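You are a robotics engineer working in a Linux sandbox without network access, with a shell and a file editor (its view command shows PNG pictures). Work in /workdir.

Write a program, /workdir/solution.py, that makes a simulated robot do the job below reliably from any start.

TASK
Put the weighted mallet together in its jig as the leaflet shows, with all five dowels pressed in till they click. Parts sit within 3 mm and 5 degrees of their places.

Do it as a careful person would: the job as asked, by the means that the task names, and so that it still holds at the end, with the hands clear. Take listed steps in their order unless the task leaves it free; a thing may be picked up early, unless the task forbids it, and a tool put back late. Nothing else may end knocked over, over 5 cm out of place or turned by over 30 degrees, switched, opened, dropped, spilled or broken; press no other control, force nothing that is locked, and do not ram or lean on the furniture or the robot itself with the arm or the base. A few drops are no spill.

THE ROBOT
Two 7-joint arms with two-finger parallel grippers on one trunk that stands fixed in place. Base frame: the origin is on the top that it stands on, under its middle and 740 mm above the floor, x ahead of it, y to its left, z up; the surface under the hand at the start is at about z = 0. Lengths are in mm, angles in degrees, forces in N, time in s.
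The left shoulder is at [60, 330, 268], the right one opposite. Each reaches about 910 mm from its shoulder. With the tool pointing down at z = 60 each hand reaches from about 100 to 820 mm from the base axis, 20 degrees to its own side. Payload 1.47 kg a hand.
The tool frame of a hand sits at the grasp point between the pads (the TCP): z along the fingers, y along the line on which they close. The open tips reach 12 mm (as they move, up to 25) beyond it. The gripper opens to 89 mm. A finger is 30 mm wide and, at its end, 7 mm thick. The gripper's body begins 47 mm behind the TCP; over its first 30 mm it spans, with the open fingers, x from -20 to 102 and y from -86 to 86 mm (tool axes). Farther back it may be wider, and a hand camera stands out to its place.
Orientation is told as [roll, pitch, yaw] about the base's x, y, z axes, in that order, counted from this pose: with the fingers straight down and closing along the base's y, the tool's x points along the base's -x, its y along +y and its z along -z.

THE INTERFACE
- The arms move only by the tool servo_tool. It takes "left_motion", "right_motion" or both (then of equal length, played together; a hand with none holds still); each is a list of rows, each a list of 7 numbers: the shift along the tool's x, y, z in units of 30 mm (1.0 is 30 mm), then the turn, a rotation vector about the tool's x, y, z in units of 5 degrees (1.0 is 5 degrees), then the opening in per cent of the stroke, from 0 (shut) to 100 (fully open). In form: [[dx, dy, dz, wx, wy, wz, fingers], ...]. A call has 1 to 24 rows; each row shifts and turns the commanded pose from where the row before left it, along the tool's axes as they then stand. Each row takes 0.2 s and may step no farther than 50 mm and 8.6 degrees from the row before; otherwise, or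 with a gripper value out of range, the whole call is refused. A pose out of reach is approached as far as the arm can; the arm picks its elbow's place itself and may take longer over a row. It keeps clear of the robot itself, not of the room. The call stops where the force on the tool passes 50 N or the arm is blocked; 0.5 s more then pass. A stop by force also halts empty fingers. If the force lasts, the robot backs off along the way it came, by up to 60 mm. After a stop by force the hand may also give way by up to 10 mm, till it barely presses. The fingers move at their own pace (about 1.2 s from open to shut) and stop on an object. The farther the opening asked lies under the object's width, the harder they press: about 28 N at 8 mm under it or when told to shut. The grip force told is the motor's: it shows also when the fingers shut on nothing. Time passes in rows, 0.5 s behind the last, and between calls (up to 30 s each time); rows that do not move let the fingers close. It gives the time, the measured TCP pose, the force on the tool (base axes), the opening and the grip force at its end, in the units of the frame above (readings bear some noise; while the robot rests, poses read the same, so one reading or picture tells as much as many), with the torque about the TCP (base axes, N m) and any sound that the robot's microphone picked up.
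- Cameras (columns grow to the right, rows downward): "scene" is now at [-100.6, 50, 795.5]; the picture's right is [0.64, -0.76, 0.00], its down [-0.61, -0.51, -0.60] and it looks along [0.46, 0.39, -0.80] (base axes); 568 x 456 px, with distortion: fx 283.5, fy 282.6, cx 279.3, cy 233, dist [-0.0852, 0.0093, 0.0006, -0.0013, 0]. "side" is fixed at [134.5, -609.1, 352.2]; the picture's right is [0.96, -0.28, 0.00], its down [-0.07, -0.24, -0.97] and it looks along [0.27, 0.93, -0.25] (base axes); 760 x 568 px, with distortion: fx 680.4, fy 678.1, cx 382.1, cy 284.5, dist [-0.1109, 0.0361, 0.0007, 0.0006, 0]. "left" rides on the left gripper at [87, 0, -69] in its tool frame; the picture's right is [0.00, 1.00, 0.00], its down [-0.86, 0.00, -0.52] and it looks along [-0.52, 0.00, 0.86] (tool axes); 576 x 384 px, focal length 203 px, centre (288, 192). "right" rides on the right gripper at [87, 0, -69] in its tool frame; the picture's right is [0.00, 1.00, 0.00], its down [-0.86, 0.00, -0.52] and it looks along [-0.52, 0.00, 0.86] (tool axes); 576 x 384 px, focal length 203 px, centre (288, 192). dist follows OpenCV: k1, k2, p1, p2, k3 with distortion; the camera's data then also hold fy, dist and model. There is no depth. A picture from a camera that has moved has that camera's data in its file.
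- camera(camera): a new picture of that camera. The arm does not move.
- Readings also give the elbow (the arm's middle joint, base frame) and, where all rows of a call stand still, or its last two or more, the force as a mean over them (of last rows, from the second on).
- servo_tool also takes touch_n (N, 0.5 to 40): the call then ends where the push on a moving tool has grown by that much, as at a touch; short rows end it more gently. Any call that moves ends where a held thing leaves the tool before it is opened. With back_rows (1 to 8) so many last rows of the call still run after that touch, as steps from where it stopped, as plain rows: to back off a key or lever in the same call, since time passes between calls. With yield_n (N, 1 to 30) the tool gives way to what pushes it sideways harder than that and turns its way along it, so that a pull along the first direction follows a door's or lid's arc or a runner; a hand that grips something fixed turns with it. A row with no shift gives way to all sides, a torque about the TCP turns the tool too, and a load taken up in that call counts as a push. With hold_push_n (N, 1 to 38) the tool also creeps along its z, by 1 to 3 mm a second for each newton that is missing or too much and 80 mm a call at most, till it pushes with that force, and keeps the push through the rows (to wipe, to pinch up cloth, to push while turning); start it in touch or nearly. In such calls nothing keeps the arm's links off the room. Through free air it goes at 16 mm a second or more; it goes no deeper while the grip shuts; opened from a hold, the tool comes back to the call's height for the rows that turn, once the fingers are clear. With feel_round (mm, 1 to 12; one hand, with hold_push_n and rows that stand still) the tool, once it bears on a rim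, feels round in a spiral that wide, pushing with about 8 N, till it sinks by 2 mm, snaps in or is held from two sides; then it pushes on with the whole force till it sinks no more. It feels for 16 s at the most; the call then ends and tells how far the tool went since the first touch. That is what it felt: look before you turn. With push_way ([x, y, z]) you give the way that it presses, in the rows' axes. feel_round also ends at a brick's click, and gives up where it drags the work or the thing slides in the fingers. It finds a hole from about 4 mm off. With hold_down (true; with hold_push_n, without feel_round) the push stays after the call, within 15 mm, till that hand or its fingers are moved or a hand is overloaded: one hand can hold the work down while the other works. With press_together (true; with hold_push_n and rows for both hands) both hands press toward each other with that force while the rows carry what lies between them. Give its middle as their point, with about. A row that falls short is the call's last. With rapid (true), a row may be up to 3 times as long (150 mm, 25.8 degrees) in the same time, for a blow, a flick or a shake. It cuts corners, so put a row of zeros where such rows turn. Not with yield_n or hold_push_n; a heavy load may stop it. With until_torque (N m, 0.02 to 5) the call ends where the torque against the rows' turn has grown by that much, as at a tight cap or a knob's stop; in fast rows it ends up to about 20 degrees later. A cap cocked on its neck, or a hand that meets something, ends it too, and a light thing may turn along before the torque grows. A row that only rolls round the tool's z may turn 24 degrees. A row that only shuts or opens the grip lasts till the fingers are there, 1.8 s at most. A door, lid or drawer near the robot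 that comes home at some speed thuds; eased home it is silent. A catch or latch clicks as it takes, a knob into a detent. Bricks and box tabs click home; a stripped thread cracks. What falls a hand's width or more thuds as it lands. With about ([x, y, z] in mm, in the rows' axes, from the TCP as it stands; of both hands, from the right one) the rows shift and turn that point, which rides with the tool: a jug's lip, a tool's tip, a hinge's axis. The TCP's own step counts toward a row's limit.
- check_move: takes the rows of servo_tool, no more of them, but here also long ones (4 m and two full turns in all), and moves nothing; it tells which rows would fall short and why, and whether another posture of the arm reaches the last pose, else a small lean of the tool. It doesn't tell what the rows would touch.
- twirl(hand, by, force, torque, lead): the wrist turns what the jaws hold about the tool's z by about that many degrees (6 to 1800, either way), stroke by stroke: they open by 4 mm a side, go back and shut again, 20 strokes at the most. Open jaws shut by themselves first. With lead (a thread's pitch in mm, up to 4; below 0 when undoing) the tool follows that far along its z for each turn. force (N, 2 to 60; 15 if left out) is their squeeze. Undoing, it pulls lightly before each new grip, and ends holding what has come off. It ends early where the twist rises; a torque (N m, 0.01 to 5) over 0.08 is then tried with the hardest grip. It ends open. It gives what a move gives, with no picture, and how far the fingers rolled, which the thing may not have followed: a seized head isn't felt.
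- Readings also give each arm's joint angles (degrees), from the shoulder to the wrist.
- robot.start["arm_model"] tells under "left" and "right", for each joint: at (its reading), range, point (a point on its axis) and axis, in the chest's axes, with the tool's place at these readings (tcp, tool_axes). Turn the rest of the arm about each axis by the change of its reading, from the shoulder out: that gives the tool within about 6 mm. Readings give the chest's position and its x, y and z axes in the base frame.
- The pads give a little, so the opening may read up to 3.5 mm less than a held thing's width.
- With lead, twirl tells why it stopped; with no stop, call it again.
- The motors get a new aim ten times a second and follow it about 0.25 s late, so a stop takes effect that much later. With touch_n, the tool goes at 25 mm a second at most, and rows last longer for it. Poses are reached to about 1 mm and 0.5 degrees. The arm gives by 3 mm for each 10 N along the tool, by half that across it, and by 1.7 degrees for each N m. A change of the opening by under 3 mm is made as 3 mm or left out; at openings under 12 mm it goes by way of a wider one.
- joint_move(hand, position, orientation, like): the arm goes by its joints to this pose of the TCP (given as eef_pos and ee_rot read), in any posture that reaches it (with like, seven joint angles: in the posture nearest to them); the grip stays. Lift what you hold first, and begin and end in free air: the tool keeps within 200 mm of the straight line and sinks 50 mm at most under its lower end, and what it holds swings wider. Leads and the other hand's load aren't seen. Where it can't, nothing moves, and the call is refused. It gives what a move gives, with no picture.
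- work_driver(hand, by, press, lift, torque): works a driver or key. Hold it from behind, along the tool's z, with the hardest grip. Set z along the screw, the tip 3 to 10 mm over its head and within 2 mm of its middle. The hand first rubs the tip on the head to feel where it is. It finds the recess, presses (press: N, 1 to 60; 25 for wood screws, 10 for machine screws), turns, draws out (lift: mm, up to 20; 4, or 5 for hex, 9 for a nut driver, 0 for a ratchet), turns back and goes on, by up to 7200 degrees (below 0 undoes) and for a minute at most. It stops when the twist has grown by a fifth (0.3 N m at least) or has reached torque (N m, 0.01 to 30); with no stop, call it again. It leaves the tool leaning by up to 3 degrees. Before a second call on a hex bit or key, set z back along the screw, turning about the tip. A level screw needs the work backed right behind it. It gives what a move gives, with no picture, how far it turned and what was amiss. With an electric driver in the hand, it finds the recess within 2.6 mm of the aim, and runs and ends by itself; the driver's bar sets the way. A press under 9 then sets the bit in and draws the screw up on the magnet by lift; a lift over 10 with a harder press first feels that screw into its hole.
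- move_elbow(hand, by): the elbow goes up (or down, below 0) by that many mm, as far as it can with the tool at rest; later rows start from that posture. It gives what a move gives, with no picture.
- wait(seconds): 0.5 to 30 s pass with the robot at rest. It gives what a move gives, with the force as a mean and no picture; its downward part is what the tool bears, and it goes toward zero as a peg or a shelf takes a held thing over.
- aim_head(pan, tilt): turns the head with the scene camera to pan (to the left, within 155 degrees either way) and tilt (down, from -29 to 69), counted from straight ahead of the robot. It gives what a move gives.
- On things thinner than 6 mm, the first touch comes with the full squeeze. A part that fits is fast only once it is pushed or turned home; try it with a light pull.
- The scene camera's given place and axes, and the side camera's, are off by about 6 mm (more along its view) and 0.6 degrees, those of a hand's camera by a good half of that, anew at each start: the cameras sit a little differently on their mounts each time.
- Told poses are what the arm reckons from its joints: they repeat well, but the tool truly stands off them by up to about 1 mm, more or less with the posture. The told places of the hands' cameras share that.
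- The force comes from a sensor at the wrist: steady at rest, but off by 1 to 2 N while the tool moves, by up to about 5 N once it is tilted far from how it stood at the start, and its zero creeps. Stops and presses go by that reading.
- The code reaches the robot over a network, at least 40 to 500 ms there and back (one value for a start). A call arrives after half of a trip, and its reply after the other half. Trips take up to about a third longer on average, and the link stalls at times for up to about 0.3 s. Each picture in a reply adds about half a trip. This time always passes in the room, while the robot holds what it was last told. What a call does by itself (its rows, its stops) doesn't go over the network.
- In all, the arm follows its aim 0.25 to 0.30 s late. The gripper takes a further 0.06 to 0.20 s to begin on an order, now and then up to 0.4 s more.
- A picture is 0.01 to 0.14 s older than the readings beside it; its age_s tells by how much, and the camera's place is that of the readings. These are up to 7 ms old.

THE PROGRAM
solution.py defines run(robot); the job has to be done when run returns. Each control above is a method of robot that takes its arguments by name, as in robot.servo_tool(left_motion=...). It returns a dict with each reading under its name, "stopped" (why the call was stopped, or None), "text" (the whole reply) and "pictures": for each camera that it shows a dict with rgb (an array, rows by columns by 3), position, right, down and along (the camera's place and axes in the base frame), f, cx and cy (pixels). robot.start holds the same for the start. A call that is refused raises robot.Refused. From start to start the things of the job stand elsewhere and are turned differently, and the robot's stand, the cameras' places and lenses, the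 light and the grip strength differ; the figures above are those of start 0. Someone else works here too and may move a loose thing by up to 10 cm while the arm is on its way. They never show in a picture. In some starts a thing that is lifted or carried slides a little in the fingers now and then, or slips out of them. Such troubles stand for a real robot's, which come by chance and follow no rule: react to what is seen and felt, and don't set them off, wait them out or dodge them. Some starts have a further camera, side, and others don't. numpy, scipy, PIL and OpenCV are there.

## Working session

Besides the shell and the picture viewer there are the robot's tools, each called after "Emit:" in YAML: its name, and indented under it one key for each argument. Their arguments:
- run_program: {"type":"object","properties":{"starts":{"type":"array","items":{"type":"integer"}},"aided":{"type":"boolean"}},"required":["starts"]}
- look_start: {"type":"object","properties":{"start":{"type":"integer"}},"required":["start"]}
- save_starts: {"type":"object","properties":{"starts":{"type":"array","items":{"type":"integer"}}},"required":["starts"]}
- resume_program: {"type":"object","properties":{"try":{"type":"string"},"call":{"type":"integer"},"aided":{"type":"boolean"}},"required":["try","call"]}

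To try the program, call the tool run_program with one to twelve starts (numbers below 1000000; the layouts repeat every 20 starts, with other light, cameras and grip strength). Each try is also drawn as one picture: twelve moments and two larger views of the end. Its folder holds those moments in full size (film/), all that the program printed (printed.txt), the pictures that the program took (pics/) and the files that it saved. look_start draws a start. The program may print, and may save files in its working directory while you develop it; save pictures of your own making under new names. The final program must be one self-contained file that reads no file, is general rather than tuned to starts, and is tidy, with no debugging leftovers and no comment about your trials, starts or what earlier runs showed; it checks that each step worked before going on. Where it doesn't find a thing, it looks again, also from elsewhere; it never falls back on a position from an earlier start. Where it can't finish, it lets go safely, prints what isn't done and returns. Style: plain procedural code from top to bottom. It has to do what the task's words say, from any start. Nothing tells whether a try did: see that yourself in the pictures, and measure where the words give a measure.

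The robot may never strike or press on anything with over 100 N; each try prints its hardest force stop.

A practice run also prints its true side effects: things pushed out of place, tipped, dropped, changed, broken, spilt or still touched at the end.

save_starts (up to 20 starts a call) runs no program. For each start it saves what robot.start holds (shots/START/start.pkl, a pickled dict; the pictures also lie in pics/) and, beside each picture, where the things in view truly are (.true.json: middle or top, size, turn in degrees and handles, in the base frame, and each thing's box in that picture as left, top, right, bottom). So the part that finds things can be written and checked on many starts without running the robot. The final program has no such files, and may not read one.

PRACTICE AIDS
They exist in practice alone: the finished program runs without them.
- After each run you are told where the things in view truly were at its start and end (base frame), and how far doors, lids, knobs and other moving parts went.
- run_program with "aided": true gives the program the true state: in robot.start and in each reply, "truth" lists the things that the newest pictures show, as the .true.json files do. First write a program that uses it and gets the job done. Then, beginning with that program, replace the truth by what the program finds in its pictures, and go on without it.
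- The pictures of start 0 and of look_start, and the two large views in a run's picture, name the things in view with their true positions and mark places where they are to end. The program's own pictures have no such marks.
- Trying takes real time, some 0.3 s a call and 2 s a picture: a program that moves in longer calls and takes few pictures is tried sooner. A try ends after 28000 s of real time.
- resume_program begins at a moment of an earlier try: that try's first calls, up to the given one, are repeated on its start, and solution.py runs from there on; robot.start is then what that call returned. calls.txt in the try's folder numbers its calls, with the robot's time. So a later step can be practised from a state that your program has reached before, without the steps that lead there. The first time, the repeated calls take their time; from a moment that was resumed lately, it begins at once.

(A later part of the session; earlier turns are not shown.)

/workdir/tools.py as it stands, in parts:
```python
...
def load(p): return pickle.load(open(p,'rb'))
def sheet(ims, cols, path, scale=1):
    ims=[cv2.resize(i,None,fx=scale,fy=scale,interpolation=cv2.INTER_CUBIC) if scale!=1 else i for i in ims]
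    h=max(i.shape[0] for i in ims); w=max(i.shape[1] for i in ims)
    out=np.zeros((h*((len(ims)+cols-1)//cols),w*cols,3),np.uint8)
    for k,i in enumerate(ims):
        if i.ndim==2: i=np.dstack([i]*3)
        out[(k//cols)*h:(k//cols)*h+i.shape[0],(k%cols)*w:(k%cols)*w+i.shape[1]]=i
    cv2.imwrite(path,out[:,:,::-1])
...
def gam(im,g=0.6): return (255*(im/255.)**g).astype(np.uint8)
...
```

```bash
cd /workdir && ls && cat base.py && cat tools.py && cat starts.txt | head -80
```

```text
P0.pkl
armshape.py
ba.py
ba2.py
ba3.py
base.py
ex1.py
ex2.py
kin0.py
nominal.py
pics
runs
shots
solution.py
start0
starts.txt
tools.py
v
import math, pickle
import numpy as np, cv2
from scipy.spatial.transform import Rotation as Rot
R0 = np.diag([-1.0, 1.0, -1.0])
CAM_P = np.array([87.0, 0, -69.0])
def rpy(r, p, y):
    return Rot.from_euler('xyz', [r, p, y], degrees=True).as_matrix() @ R0
S = {}
def note(r):
    S['r'] = r
    return r
def pose(h):
    r = S['r']
    return np.array(r[h + '_eef_pos'], float), rpy(*r[h + '_ee_rot'])
def rows_to(p0, R0_, p1, R1, g, step=40.0, turn=8.0):
    rv = Rot.from_matrix(R0_.T @ R1).as_rotvec()
    n = max(1, math.ceil(np.linalg.norm(p1 - p0) / step), math.ceil(np.degrees(np.linalg.norm(rv)) / turn))
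    rows = []
    for i in range(n):
        Ri = R0_ @ Rot.from_rotvec(rv * i / n).as_matrix()
        d = Ri.T @ (p1 - p0) / n
        rows.append([*(d / 30).tolist(), *(np.degrees(rv) / n / 5).tolist(), g])
    return rows
def go(robot, h, p, R, g=100, **kw):
    p0, Ra = pose(h)
    rows = rows_to(p0, Ra, np.array(p, float), R, g, kw.pop('step', 40.0))
    while rows:
        r = note(robot.servo_tool(**{h + '_motion': rows[:24]}, **kw))
        rows = rows[24:]
        if r['stopped']:
            print('stopped', r['stopped']); break
    print('go', h, np.round(p, 1), '->', r[h + '_eef_pos'], r[h + '_ee_rot'], r[h + '_joint angles'], 'F', r[h+'_contact_force'], 'gap', r[h+'_finger_gap'], 't', r['time_s'], list(r.get('pictures', {})))
    return r
N = [0]
def snap(robot, cam, name):
    r = robot.camera(camera=cam)
    pic = r['pictures'][cam]
    pickle.dump({'pic': pic, 'r': {k: v for k, v in S['r'].items() if k != 'pictures'}, 'truth': r.get('truth')}, open(f'{name}.pkl', 'wb'))
    return r
def fk(h, q):
    m = S['model'][h]; chest = np.array([0, 0, 268.0])
    R = np.eye(3); t = np.zeros(3); pts = []; ax = []; Rs = []
    for i in range(7):
        a = np.array(m['axis'][i]); a /= np.linalg.norm(a); p = np.array(m['point'][i])
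        pts.append(R @ p + t + chest); ax.append(R @ a)
        Ri = cv2.Rodrigues(a * np.radians(q[i] - m['at'][i]))[0]
        t = t + R @ (p - Ri @ p); R = R @ Ri
    return R @ np.array(m['tcp']) + t + chest, R @ np.array(m['tool_axes']).T, np.array(pts), np.array(ax)
def ik(h, p, R, seed, W=(1, 1, 1, 1, 1, 1, 1)):
    q = np.array(seed, float); W = np.array(W, float)
    for it in range(100):
        pp, RR, pts, ax = fk(h, q)
        e = np.r_[(p - pp) / 300, Rot.from_matrix(R @ RR.T).as_rotvec()]
        if np.abs(e).max() < 1e-4: return q
        J = np.vstack([np.cross(ax, pp - pts).T / 300, ax.T]) * W
        dq = W * (J.T @ np.linalg.solve(J @ J.T + 1e-4 * np.eye(6), e))
        q += np.degrees(dq) * min(1, 0.3 / np.abs(dq).max())
    return None
def upright(h, p, R, j3=0.0):
    s = -1 if h == 'left' else 1
    phi = math.degrees(math.atan2(p[1] + s * 330, p[0] - 60))
    yaw = math.degrees(math.atan2(R[1, 0], R[0, 0]))
    j7 = s * ((phi - yaw + 180) % 360 - 180)
    return ik(h, np.array(p, float), R, [s * phi - j3, 0, j3, 130, 0, 50, j7], (1, 1, 0, 1, 1, 1, 1))
def eul(R):
    return Rot.from_matrix(R @ R0.T).as_euler('xyz', degrees=True)
def jm(robot, h, p, R, like=None):
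    if like is None: like = upright(h, p, R)
    t0 = S['r']['time_s']
    try:
        r = note(robot.joint_move(hand=h, position=[float(v) for v in p], orientation=eul(R).tolist(), like=[float(v) for v in like]))
    except robot.Refused as e:
        print('REFUSED', p, np.round(like), e); return None
    print('jm', h, np.round(p, 1), np.round(like, 1), '->', r[h + '_eef_pos'], r[h + '_ee_rot'], r[h + '_joint angles'], 'dt', round(r['time_s'] - t0, 1), r['stopped'])
    return r
import pickle, numpy as np, cv2
def load(p): return pickle.load(open(p,'rb'))
def sheet(ims, cols, path, scale=1):
    ims=[cv2.resize(i,None,fx=scale,fy=scale,interpolation=cv2.INTER_CUBIC) if scale!=1 else i for i in ims]
    h=max(i.shape[0] for i in ims); w=max(i.shape[1] for i in ims)
    out=np.zeros((h*((len(ims)+cols-1)//cols),w*cols,3),np.uint8)
    for k,i in enumerate(ims):
        if i.ndim==2: i=np.dstack([i]*3)
        out[(k//cols)*h:(k//cols)*h+i.shape[0],(k%cols)*w:(k%cols)*w+i.shape[1]]=i
    cv2.imwrite(path,out[:,:,::-1])
def project(pic,P):
    d=P-np.array(pic['position']);z=d@np.array(pic['along'])
    z=np.where(z>1,z,np.nan)
    x=d@np.array(pic['right'])/z;y=d@np.array(pic['down'])/z
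    if 'dist' in pic:
        k1,k2,p1,p2,k3=pic['dist'];r2=x*x+y*y;k=1+k1*r2+k2*r2*r2+k3*r2**3
        x,y=x*k+2*p1*x*y+p2*(r2+2*x*x),y*k+p1*(r2+2*y*y)+2*p2*x*y
    return np.stack([pic['f']*x+pic['cx'],pic.get('fy',pic['f'])*y+pic['cy']],-1)
def ortho(pic,x0,x1,y0,y1,z,res):
    xs=np.arange(x1,x0,-res);ys=np.arange(y1,y0,-res)
    X,Y=np.meshgrid(xs,ys,indexing='ij')
    uv=np.nan_to_num(project(pic,np.dstack([X,Y,np.full_like(X,z,dtype=float)])),nan=-10).astype(np.float32)
    return cv2.remap(pic['rgb'],uv[...,0],uv[...,1],cv2.INTER_CUBIC)
def gam(im,g=0.6): return (255*(im/255.)**g).astype(np.uint8)
def gridded(pic,x0,x1,y0,y1,z,res,step=20,g=0.7):
    im=gam(ortho(pic,x0,x1,y0,y1,z,res),g).copy()
    for x in range(int(np.ceil(x0/step))*step,int(x1),step):
        r=int(round((x1-x)/res));cv2.line(im,(0,r),(14,r),(0,0,255),1);cv2.putText(im,str(x),(16,r+4),0,0.4,(0,0,255))
    for y in range(int(np.ceil(y0/step))*step,int(y1),step):
        c=int(round((y1-y)/res));cv2.line(im,(c,0),(c,14),(0,0,255),1);cv2.putText(im,str(y),(c-12,26),0,0.4,(0,0,255))
    return im
--- 0 [357.8, 538.7, 355.8] [0.0, 0.0, 0.0] [532.2, 28.4, 263.8] [-0.1, 0.0, 0.0] [40.1, 53.0] [0.1, 0.1, 267.9] ['scene', 'right', 'left', 'side']
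    [-51.4, -22.6, 12.9, 117.5, 4.9, 84.6, 140.0] [26.0, 24.3, 14.8, 79.7, -6.2, 76.8, -139.0] [-100.6   50.   795.5] 283.5 202.6
      brass weight [168.0, 139.0, 11.0] [20.0, 20.0, 21.0] -4.0 0
      brass weight [517.0, 70.0, 11.0] [20.0, 20.0, 21.0] 36.0 0
      core block [228.0, 48.0, 11.0] [48.0, 58.0, 22.0] -129.0 0
      core block [334.0, -29.0, 11.0] [48.0, 58.0, 22.0] 80.0 0
      dowel [308.0, 112.0, 31.0] [10.0, 10.0, 54.0] -90.0 0
      dowel [344.0, 68.0, 31.0] [10.0, 10.0, 54.0] -90.0 0
      dowel [380.0, 112.0, 31.0] [10.0, 10.0, 54.0] -90.0 0
      dowel [416.0, 68.0, 31.0] [10.0, 10.0, 54.0] -90.0 0
      dowel [452.0, 112.0, 31.0] [10.0, 10.0, 54.0] -90.0 0
      leaflet [669.0, 187.0, 133.0] [420.0, 193.0, 265.0] -92.0 0
      mallet handle [319.0, 396.0, 11.0] [32.0, 261.0, 22.0] -91.0 0
      marked cheek [168.0, 526.0, 9.0] [130.0, 58.0, 18.0] 22.0 0
      red cheek [543.0, 465.0, 9.0] [130.0, 58.0, 18.0] -174.0 0
      vice screw [376.0, -286.0, 18.0] [36.0, 195.0, 36.0] -88.0 0
      vice screw [376.0, -221.0, 18.0] [36.0, 195.0, 36.0] -91.0 0
      vice screw [376.0, -151.0, 18.0] [36.0, 195.0, 36.0] -89.0 0
--- 1 [398.5, 235.4, 271.6] [0.0, 0.0, 0.0] [379.4, -97.8, 304.0] [0.0, 0.0, 0.0] [18.2, 62.0] [-0.0, 0.0, 268.0] ['scene', 'right', 'left', 'side']
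    [36.4, -25.9, -17.5, 133.3, -8.0, 71.6, -157.0] [49.1, -16.8, -11.4, 121.3, -3.4, 75.2, -141.0] [-96.3  20.9 784.1] 304.7 202.6
      brass weight [366.0, -155.0, 11.0] [20.0, 20.0, 21.0] 89.0 0
      brass weight [369.0, -91.0, 11.0] [20.0, 20.0, 21.0] 90.0 0
      core block [209.0, -153.0, 11.0] [48.0, 58.0, 22.0] -171.0 0
      core block [233.0, 0.0, 11.0] [48.0, 58.0, 22.0] 3.0 0
      dowel [308.0, 12.0, 31.0] [10.0, 10.0, 54.0] -90.0 0
      dowel [344.0, -32.0, 31.0] [10.0, 10.0, 54.0] -90.0 0
      dowel [380.0, 12.0, 31.0] [10.0, 10.0, 54.0] -90.0 0
      dowel [416.0, -32.0, 31.0] [10.0, 10.0, 54.0] -90.0 0
      dowel [452.0, 12.0, 31.0] [10.0, 10.0, 54.0] -90.0 0
      leaflet [669.0, 73.0, 133.0] [420.0, 193.0, 265.0] -87.0 0
      mallet handle [348.0, 282.0, 11.0] [32.0, 261.0, 22.0] -91.0 0
      marked cheek [256.0, 422.0, 9.0] [130.0, 58.0, 18.0] -132.0 0
      red cheek [411.0, 411.0, 9.0] [130.0, 58.0, 18.0] -54.0 0
      vice screw [376.0, -386.0, 18.0] [36.0, 195.0, 36.0] -88.0 0
      vice screw [376.0, -321.0, 18.0] [36.0, 195.0, 36.0] -91.0 0
      vice screw [376.0, -251.0, 18.0] [36.0, 195.0, 36.0] -89.0 0
--- 2 [421.0, 466.3, 317.0] [-0.1, 0.0, 0.1] [390.6, 29.2, 314.5] [0.0, 0.0, 0.0] [31.4, 50.2] [-0.1, 0.1, 268.1] ['scene', 'right', 'left', 'side']
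    [-32.7, -18.4, 10.2, 120.6, 3.3, 77.6, 156.3] [42.8, 1.6, 4.6, 100.8, -0.2, 77.5, -132.5] [-91.2  41.9 799.4] 296.9 202.6
      brass weight [223.0, 196.0, 11.0] [20.0, 20.0, 21.0] 105.0 0
      brass weight [501.0, 252.0, 11.0] [20.0, 20.0, 21.0] 93.0 0
      core block [264.0, 105.0, 11.0] [48.0, 58.0, 22.0] -23.0 0
      core block [458.0, 67.0, 11.0] [48.0, 58.0, 22.0] 140.0 0
      dowel [308.0, 212.0, 31.0] [10.0, 10.0, 54.0] -90.0 0
      dowel [344.0, 168.0, 31.0] [10.0, 10.0, 54.0] -90.0 0
      dowel [380.0, 212.0, 31.0] [10.0, 10.0, 54.0] -90.0 0
      dowel [416.0, 168.0, 31.0] [10.0, 10.0, 54.0] -90.0 0
      dowel [452.0, 212.0, 31.0] [10.0, 10.0, 54.0] -90.0 0
      leaflet [663.0, 420.0, 133.0] [420.0, 193.0, 265.0] -94.0 0
      mallet handle [261.0, 489.0, 11.0] [32.0, 261.0, 22.0] -85.0 0
      marked cheek [121.0, 613.0, 9.0] [130.0, 58.0, 18.0] -130.0 0
      red cheek [396.0, 596.0, 9.0] [130.0, 58.0, 18.0] 153.0 0
      vice screw [376.0, -186.0, 18.0] [36.0, 195.0, 36.0] -88.0 0
      vice screw [376.0, -121.0, 18.0] [36.0, 195.0, 36.0] -91.0 0
      vice screw [376.0, -51.0, 18.0] [36.0, 195.0, 36.0] -89.0 0
--- 3 [385.3, 512.2, 292.6] [0.0, 0.0, 0.0] [458.7, 62.2, 256.9] [0.0, 0.0, 0.0] [35.7, 56.8] [-0.1, 0.0, 268.0] ['scene', 'right', 'left', 'side']
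    [-63.2, -23.8, 28.5, 126.5, 11.5, 75.0, 140.2] [40.9, 16.5, 4.2, 91.3, -1.3, 72.2, -134.7] [-100.4   42.8  790.5] 273.2 202.6
      brass weight [169.0, 205.0, 11.0] [20.0, 20.0, 21.0] 49.0 0
      brass weight [443.0, 99.0, 11.0] [20.0, 20.0, 21.0] -22.0 0
      core block [278.0, 67.0, 11.0] [48.0, 58.0, 22.0] -166.0 0
      core block [464.0, 273.0, 11.0] [48.0, 58.0, 22.0] 68.0 0
      dowel [258.0, 262.0, 31.0] [10.0, 10.0, 54.0] -90.0 0
      dowel [294.0, 218.0, 31.0] [10.0, 10.0, 54.0] -90.0 0
      dowel [330.0, 262.0, 31.0] [10.0, 10.0, 54.0] -90.0 0
      dowel [366.0, 218.0, 31.0] [10.0, 10.0, 54.0] -90.0 0
      dowel [402.0, 262.0, 31.0] [10.0, 10.0, 54.0] -90.0 0
      leaflet [620.0, 422.0, 133.0] [420.0, 193.0, 265.0] -90.0 0
      mallet handle [374.0, 549.0, 11.0] [32.0, 261.0, 22.0] -93.0 0
      marked cheek [136.0, 576.0, 9.0] [130.0, 58.0, 18.0] 6.0 0
      red cheek [321.0, 681.0, 9.0] [130.0, 58.0, 18.0] -101.0 0
      vice screw [326.0, -136.0, 18.0] [36.0, 195.0, 36.0] -88.0 0
      vice screw [326.0, -71.0, 18.0] [36.0, 195.0, 36.0] -91.0 0
      vice screw [326.0, -1.0, 18.0] [36.0, 195.0, 36.0] -89.0 0
--- 4 [428.3, 317.8, 255.8] [0.0, 0.1, 0.1] [520.5, -18.4, 259.8] [0.0, 0.0, 0.0] [10.2, 64.0] [-0.1, 0.1, 267.9] ['scene', 'right', 'left', 'side']
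    [-57.4, -33.7, 49.1, 131.4, 25.8, 74.0, 158.9] [12.8, 17.1, 25.0, 91.7, -7.5, 72.9, -141.0] [-96.5  11.4 781.8] 267.1 202.6
      brass weight [80.0, -61.0, 11.0] [20.0, 20.0, 21.0] 179.0 0
      brass weight [165.0, -65.0, 11.0] [20.0, 20.0, 21.0] 107.0 0
      core block [246.0, -87.0, 11.0] [48.0, 58.0, 22.0] 91.0 0
      core block [520.0, -141.0, 11.0] [48.0, 58.0, 22.0] -114.0 0
      dowel [308.0, 12.0, 31.0] [10.0, 10.0, 54.0] -90.0 0
      dowel [344.0, -32.0, 31.0] [10.0, 10.0, 54.0] -90.0 0
```

```bash
cd /workdir && cat ba.py && cat ex2.py
```

```text
from tools import *
from scipy.spatial.transform import Rotation as Rot
from scipy.optimize import least_squares
np.set_printoptions(precision=2,suppress=True,linewidth=200)
def cam_of(pic,m,extra=None):
    C=np.array([pic['right'],pic['down'],pic['along']]).T
    u,_,vt=np.linalg.svd(C);C=u@vt
    p=np.array(pic['position'])+C@m[:3];C=C@Rot.from_rotvec(np.radians(m[3:6])).as_matrix()
    if extra is not None:
        p=p+extra[:3];C=Rot.from_rotvec(np.radians(extra[3:6])).as_matrix()@C
    return p,C
def proj(cam,P,f=202.6,k1=0):
    d=(P-cam[0])@cam[1];z=np.maximum(d[:,2:],1)
    x=d[:,:2]/z;x=x*(1+k1*(x*x).sum(1,keepdims=True))
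    return x*f+[287.5,191.5]
def seg(a,b,n):
    a=np.array(a,float);b=np.array(b,float);t=((np.arange(n)+1.)/(n+1))[:,None]
    d=(b-a)/np.linalg.norm(b-a)
    return np.hstack([a+(b-a)*t,np.tile(d,(n,1))])
def circ(c,r,n=16):
    t=np.arange(n)*2*np.pi/n
    return np.c_[c[0]+r*np.cos(t),c[1]+r*np.sin(t),np.full(n,c[2]),-np.sin(t),np.cos(t),0*t]
def rect(x0,x1,y0,y1,z,nx,ny):
    return np.vstack([seg((x0,y0,z),(x1,y0,z),nx),seg((x1,y0,z),(x1,y1,z),ny),seg((x1,y1,z),(x0,y1,z),nx),seg((x0,y1,z),(x0,y0,z),ny)])
def place(E,x,y,yaw):
    R=Rot.from_euler('z',yaw,degrees=True).as_matrix()
    return np.hstack([E[:,:3]@R.T+[x,y,0],E[:,3:]@R.T])
GM=np.ones((384,576),np.uint8)
for s in (1,-1):
    cv2.fillPoly(GM,[np.array([(288+s*a,b) for a,b in [(0,330),(95,330),(62,250),(78,218),(102,218),(175,290),(270,370),(270,384),(0,384)]])],0)
def find(img,uv,nrm,w):
    s=np.arange(-w-1,w+1.01,0.5);tan=nrm[:,::-1]*[1,-1]
    pr=0
    for t in (-1,0,1):
        q=(uv[:,None]+s[None,:,None]*nrm[:,None]+t*tan[:,None]).astype(np.float32)
        pr=pr+cv2.remap(img,q[...,0],q[...,1],cv2.INTER_CUBIC,borderMode=cv2.BORDER_REPLICATE)/3
    g=np.linalg.norm(pr[:,2:]-pr[:,:-2],axis=2);s=s[1:-1]
    pk=(g[:,1:-1]>g[:,2:])&(g[:,1:-1]>=g[:,:-2])
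    sc=pk*g[:,1:-1]*np.exp(-0.5*(s[1:-1]/w)**2)
    k=sc.argmax(1)+1;i=np.arange(len(uv))
    a,b,c=g[i,k-1],g[i,k],g[i,k+1]
    off=s[k]+0.25*(a-c)/np.minimum(a-2*b+c,-1e-6)
    return off,np.where(sc.max(1)>0,b,0)
def bundle(pics,model,P0,free,ws=(8,6,4,3,2,2,1.5),perview=False,show=None,gm=GM):
    P=dict(P0);imgs=[cv2.GaussianBlur(p['rgb'].astype(np.float32),(0,0),0.6) for p in pics]
    EX=np.zeros((len(pics),6))
    def cams(P,EX): return [cam_of(p,np.array([P['m%d'%i] for i in range(6)]),EX[k]) for k,p in enumerate(pics)]
    for w in ws:
        E=model(P);obs=[]
        for cam,img in zip(cams(P,EX),imgs):
            uv=proj(cam,E[:,:3],P['f'],P['k1']);t=proj(cam,E[:,:3]+0.1*E[:,3:6],P['f'],P['k1'])-uv
            t/=np.linalg.norm(t,axis=1,keepdims=True)+1e-12;n=t[:,::-1]*[1,-1]
            d=(E[:,:3]-cam[0])
            ok=(uv[:,0]>5)&(uv[:,0]<570)&(uv[:,1]>5)&(uv[:,1]<378)&((d@cam[1])[:,2]>20)&(np.linalg.norm(d,axis=1)<400)
            if E.shape[1]>6: ok&=(-(d*E[:,6:9]).sum(1)>=0.15*np.linalg.norm(d,axis=1)*np.linalg.norm(E[:,6:9],axis=1))
            ok[ok]&=gm[uv[ok,1].astype(int),uv[ok,0].astype(int)]>0
            idx=np.nonzero(ok)[0]
            if len(idx)==0: obs.append((idx,uv[idx],n[idx]));continue
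            off,st=find(img,uv[idx],n[idx],w);g=st>9
            idx=idx[g];obs.append((idx,uv[idx]+off[g,None]*n[idx],n[idx]))
        def unpack(v):
            Q=dict(P);Q.update(zip(free,v))
            return Q,(v[len(free):].reshape(-1,6) if perview and w<=3 else EX)
        def res(v):
            Q,X=unpack(v);E=model(Q)
            r=[((proj(c,E[i,:3],Q['f'],Q['k1'])-u)*n).sum(1) for c,(i,u,n) in zip(cams(Q,X),obs)]
            return np.concatenate(r+[(X/[1,1,1,.2,.2,.2]).ravel()*0.3])
        v=np.array([P[k] for k in free],float)
        if perview and w<=3: v=np.r_[v,EX.ravel()]
        s=least_squares(res,v,loss='cauchy',f_scale=max(0.3,w/5),max_nfev=8,x_scale='jac')
        P,EX=unpack(s.x);print(w,len(s.fun),np.median(np.abs(s.fun)))
    print({k:round(float(P[k]),3) for k in free})
    if perview: print(EX)
    if show:
        ims=[];E=model(P)
        for p,c,(i,u,n) in list(zip(pics,cams(P,EX),obs)):
            im=cv2.resize(gam(p['rgb'],0.7),None,fx=2,fy=2,interpolation=cv2.INTER_CUBIC)
            uv=proj(c,E[i,:3],P['f'],P['k1']);r=np.abs(((uv-u)*n).sum(1))
            for a,b in zip(uv,r): cv2.circle(im,(int((a[0]*2+.5)*16),int((a[1]*2+.5)*16)),20,(0,255,0) if b<0.4 else (255,0,0),-1,cv2.LINE_AA,4)
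            ims.append(im)
        sheet([ims[k] for k in show],2,'v/a.png',0.85)
    return P
def N(E,n=(0,0,0)): return np.hstack([E,np.tile(n,(len(E),1))])
def jig_model(P):
    g=lambda k:P[k];z=g('jz');E=[]
    x0,x1,w=g('jx0'),g('jx1'),g('jw');px,py=g('px'),g('py')
    E+=[N(rect(x0,x1,-w,w,z,30,20)),N(rect(-px,px,-py,py,z,10,20))]
    for s in (1,-1):
        E+=[N(seg((x0,s*w,0),(x1,s*w,0),20),(0,s,0)),N(seg((s*px,-py,g('pz')),(s*px,py,g('pz')),12),(-s,0,0)),N(seg((-px,s*py,g('pz')),(px,s*py,g('pz')),8),(0,-s,0))]
        E+=[N(rect(g('rx0'),g('rx1'),s*g('ry0'),s*g('ry1'),g('rz'),4,4))]
        for x in (g('sx0'),g('sx1')): E+=[N(circ((x,s*g('sy'),z+g('sz')),g('sr'),10))]
    for x in (g('rx0'),g('rx1')): E+=[N(seg((x,-12,g('rz0')),(x,12,g('rz0')),5))]
    E+=[N(seg((x1,-w,0),(x1,w,0),15),(1,0,0))]
    E+=[N(rect(g('kx')-g('kl'),g('kx')+g('kl'),g('ky')-g('kw'),g('ky')+g('kw'),g('kz'),20,10))]
    for i in range(5): E+=[N(circ((g('kx')-72+36*i,g('ky')+(22 if i%2==0 else -22),g('dz')),g('dr'),10))]
    E=np.vstack(E);R=Rot.from_euler('z',P['yaw'],degrees=True).as_matrix()
    return np.hstack([E[:,:3]@R.T+[P['x'],P['y'],0],E[:,3:6]@R.T,E[:,6:]@R.T])
if __name__=='__main__':
    d='runs/003_start0/'
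    pics=[load(d+f'j{k}.pkl')['pic'] for k in range(1,17)]
    P=dict(f=202.6,k1=0,m0=0,m1=0,m2=0,m3=0,m4=0,m5=0,x=464,y=250,yaw=0,jz=16,jx0=-222,jx1=48,jw=85,px=30,py=66,pz=9,rx0=-208,rx1=-182,ry0=17,ry1=41,rz=36,rz0=28,sx0=-212,sx1=39,sy=75,sz=0.3,sr=4,kx=-84,ky=-160,kl=87,kw=36,kz=20,dz=58,dr=4.3)
    P=bundle(pics,jig_model,P,['m0','m1','m2','m3','m4','m5','x','y','jx0','jx1','jw','kx','ky'],ws=(10,8,6,4))
    P=bundle(pics,jig_model,P,[k for k in P if k not in('f','k1','jz')],ws=(5,4,3,2,2),show=[0,2,7,14])
    pickle.dump(P,open('P0.pkl','wb'))
def run(robot):
    note(robot.start); S['model'] = robot.start['arm_model']
    go(robot, 'right', [350, -300, 300], rpy(0, 0, 0))
    r = jm(robot, 'left', [400, 240, 300], rpy(0, 0, 180)); print(r['text'])
    snap(robot, 'left', 'j0'); snap(robot, 'left', 'j0b')
    k = 1
    for p, a in [([470, 240, 120], (0, 0, 180)), ([380, 240, 150], (0, 0, 180)), ([280, 240, 120], (0, 0, 180)), ([470, 240, 60], (0, 0, 180)),
                 ([470, 240, 120], (0, 0, 90)), ([470, 240, 60], (0, 0, 90)), ([330, 200, 140], (0, 0, 90)), ([380, 130, 120], (0, 0, 90)),
                 ([380, 130, 120], (0, 0, 180)), ([380, 90, 120], (0, 0, 270)), ([470, 240, 120], (0, 0, 270)), ([470, 240, 60], (0, 0, 270)), ([330, 240, 100], (0, 0, 270)),
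                 ([380, 240, 130], (0, 25, 270)), ([380, 240, 130], (0, 25, 180)), ([380, 240, 130], (0, 25, 90))]:
        jm(robot, 'left', p, rpy(*a)); snap(robot, 'left', f'j{k}'); k += 1
        if k in (3, 9, 13): snap(robot, 'scene', f's{k}'); snap(robot, 'side', f'd{k}')
    jm(robot, 'left', [400, 240, 150], rpy(0, 0, 180))
    # small steps
    for d in [(0.3, 0, 0), (0.3, 0, 0), (0.3, 0, 0), (-0.3, 0, 0), (-0.3, 0, 0), (0, 0.5, 0), (0, 0.5, 0), (0, -0.5, 0), (0, 0, 1), (0, 0, 1), (0, 0, 0), (0, 0, 0), (0, 0, 10), (0, 0, 10), (0, 0, -10), (0, 0, -10)]:
        r = note(robot.servo_tool(left_motion=[[d[0] / 30, d[1] / 30, d[2] / 30, 0, 0, 0, 100]]))
        print('small', d, r['left_eef_pos'], r['left_ee_rot'], r['time_s'])
    # finger tips against the jig plate
    for g in (100, 75, 65, 45, 35, 22, 11, 0):
        go(robot, 'left', [380, 240, 50], rpy(0, 0, 180), g)
        r = note(robot.servo_tool(left_motion=[[0, 0, 0, 0, 0, 0, g]]))
        snap(robot, 'left', f'g{g}')
        r = note(robot.servo_tool(left_motion=[[0, 0, 2 / 30, 0, 0, 0, g]] * 20, touch_n=3))
        print('touch', g, r['left_finger_gap'], r['left_eef_pos'], r['left_contact_force'], r['stopped'], r['time_s'])
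    go(robot, 'left', [380, 240, 200], rpy(0, 0, 180), 100)
    for n, p, a in [('red0', [543, 465, 60], (0, 0, 186)), ('red1', [543, 465, 100], (0, 0, 90)), ('han0', [330, 396, 60], (0, 0, 180)), ('han1', [330, 396, 100], (0, 0, 90)), ('han2', [230, 396, 100], (0, 0, 180)),
                    ('mk0', [168, 526, 100], (0, 0, 202)), ('mk1', [168, 526, 50], (0, 0, 202)), (None, [300, 400, 200], (0, 0, 180)), (None, [300, 150, 200], (0, 0, 180)), ('bl0', [228, 48, 50], (0, 0, 141)), ('bl1', [198, 48, 90], (0, 0, 180)), ('w0', [517, 70, 60], (0, 0, 150)), (None, [450, 70, 200], (0, 0, 150))]:
        jm(robot, 'left', p, rpy(*a))
        if n: snap(robot, 'left', n)
    print('refusal tests')
    r = robot.check_move(left_motion=[[10, 0, 0, 0, 0, 0, 100], [10, 0, 0, 0, 0, 0, 100]]); print(r)
```

View /workdir/start0/pics/000_scene.png

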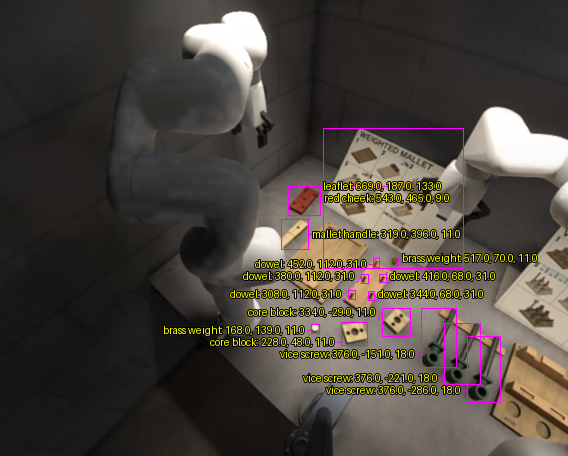

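```bash
cd /workdir && cat > lay.py <<'E'
import re,ast,numpy as np,cv2
txt=open('starts.txt').read().split('--- ')[1:]
L={}
for t in txt:
    ls=t.split('\n');s=int(ls[0].split()[0]);items=[]
    for l in ls[2:]:
        m=re.match(r'\s+([a-z ]+) (\[.*?\]) (\[.*?\]) (\S+)',l)
        if m: items.append((m[1],ast.literal_eval(m[2]),ast.literal_eval(m[3]),float(m[4])))
    L[s]=items
if __name__=='__main__':
    ims=[]
    for s,items in L.items():
        im=np.full((330,460,3),255,np.uint8);sc=0.4
        def P(x,y): return (int((820-y)*sc),int((760-x)*sc))
        def box(x,y,a,b,yaw,c):
            t=np.radians(yaw);R=np.array([[np.cos(t),-np.sin(t)],[np.sin(t),np.cos(t)]])
            pts=np.array([[a,b],[a,-b],[-a,-b],[-a,b]])/2@R.T+[x,y]
            cv2.polylines(im,[np.array([P(*p) for p in pts])],True,c,1,cv2.LINE_AA)
        d=[i[1] for i in items if i[0]=='dowel']
        if d:
            kx=380 if min(abs(np.array([p[0] for p in d])[:,None]-np.array([308,344,380,416,452])).min(1))<2 else 330
            p=d[0];i=round((p[0]-kx+72)/36);ky=p[1]-(22 if i%2==0 else -22)
            jx,jy=kx+85,ky+160
            box(kx,ky,176,72,0,(0,120,200));box(jx-88.5,jy,273,170,0,(0,120,200));cv2.line(im,P(0,jy+390),P(760,jy+390),(0,0,0))
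        for n,p,sz,yaw in items:
            box(p[0],p[1],sz[0],sz[1],yaw,{'red cheek':(0,0,255),'marked cheek':(0,0,0),'brass weight':(0,200,200),'core block':(0,160,0),'mallet handle':(255,0,0)}.get(n,(150,150,150)))
        cv2.circle(im,P(60,330),25,(0,0,0));cv2.circle(im,P(60,-330),25,(0,0,0));cv2.circle(im,P(0,0),15,(0,0,0));cv2.circle(im,P(60,330),int(215*sc),(200,200,255));cv2.circle(im,P(60,330),int(700*sc),(200,200,255))
        cv2.putText(im,str(s),(5,20),0,0.7,(0,0,0));cv2.rectangle(im,(0,0),(459,329),(0,0,0));ims.append(im)
    cv2.imwrite('v/lay.png',np.vstack([np.hstack(ims[i:i+4]) for i in range(0,20,4)]))
E
python3 lay.py; python3 -c "
from tools import *
d='runs/003_start0/'
sheet([gam(load(d+n+'.pkl')['pic']['rgb'],0.8) for n in ['j0','j1','j5','j9','red0','han0','mk0','bl0','w0']],3,'v/a.png',1)"
```

```text
(no output)
```

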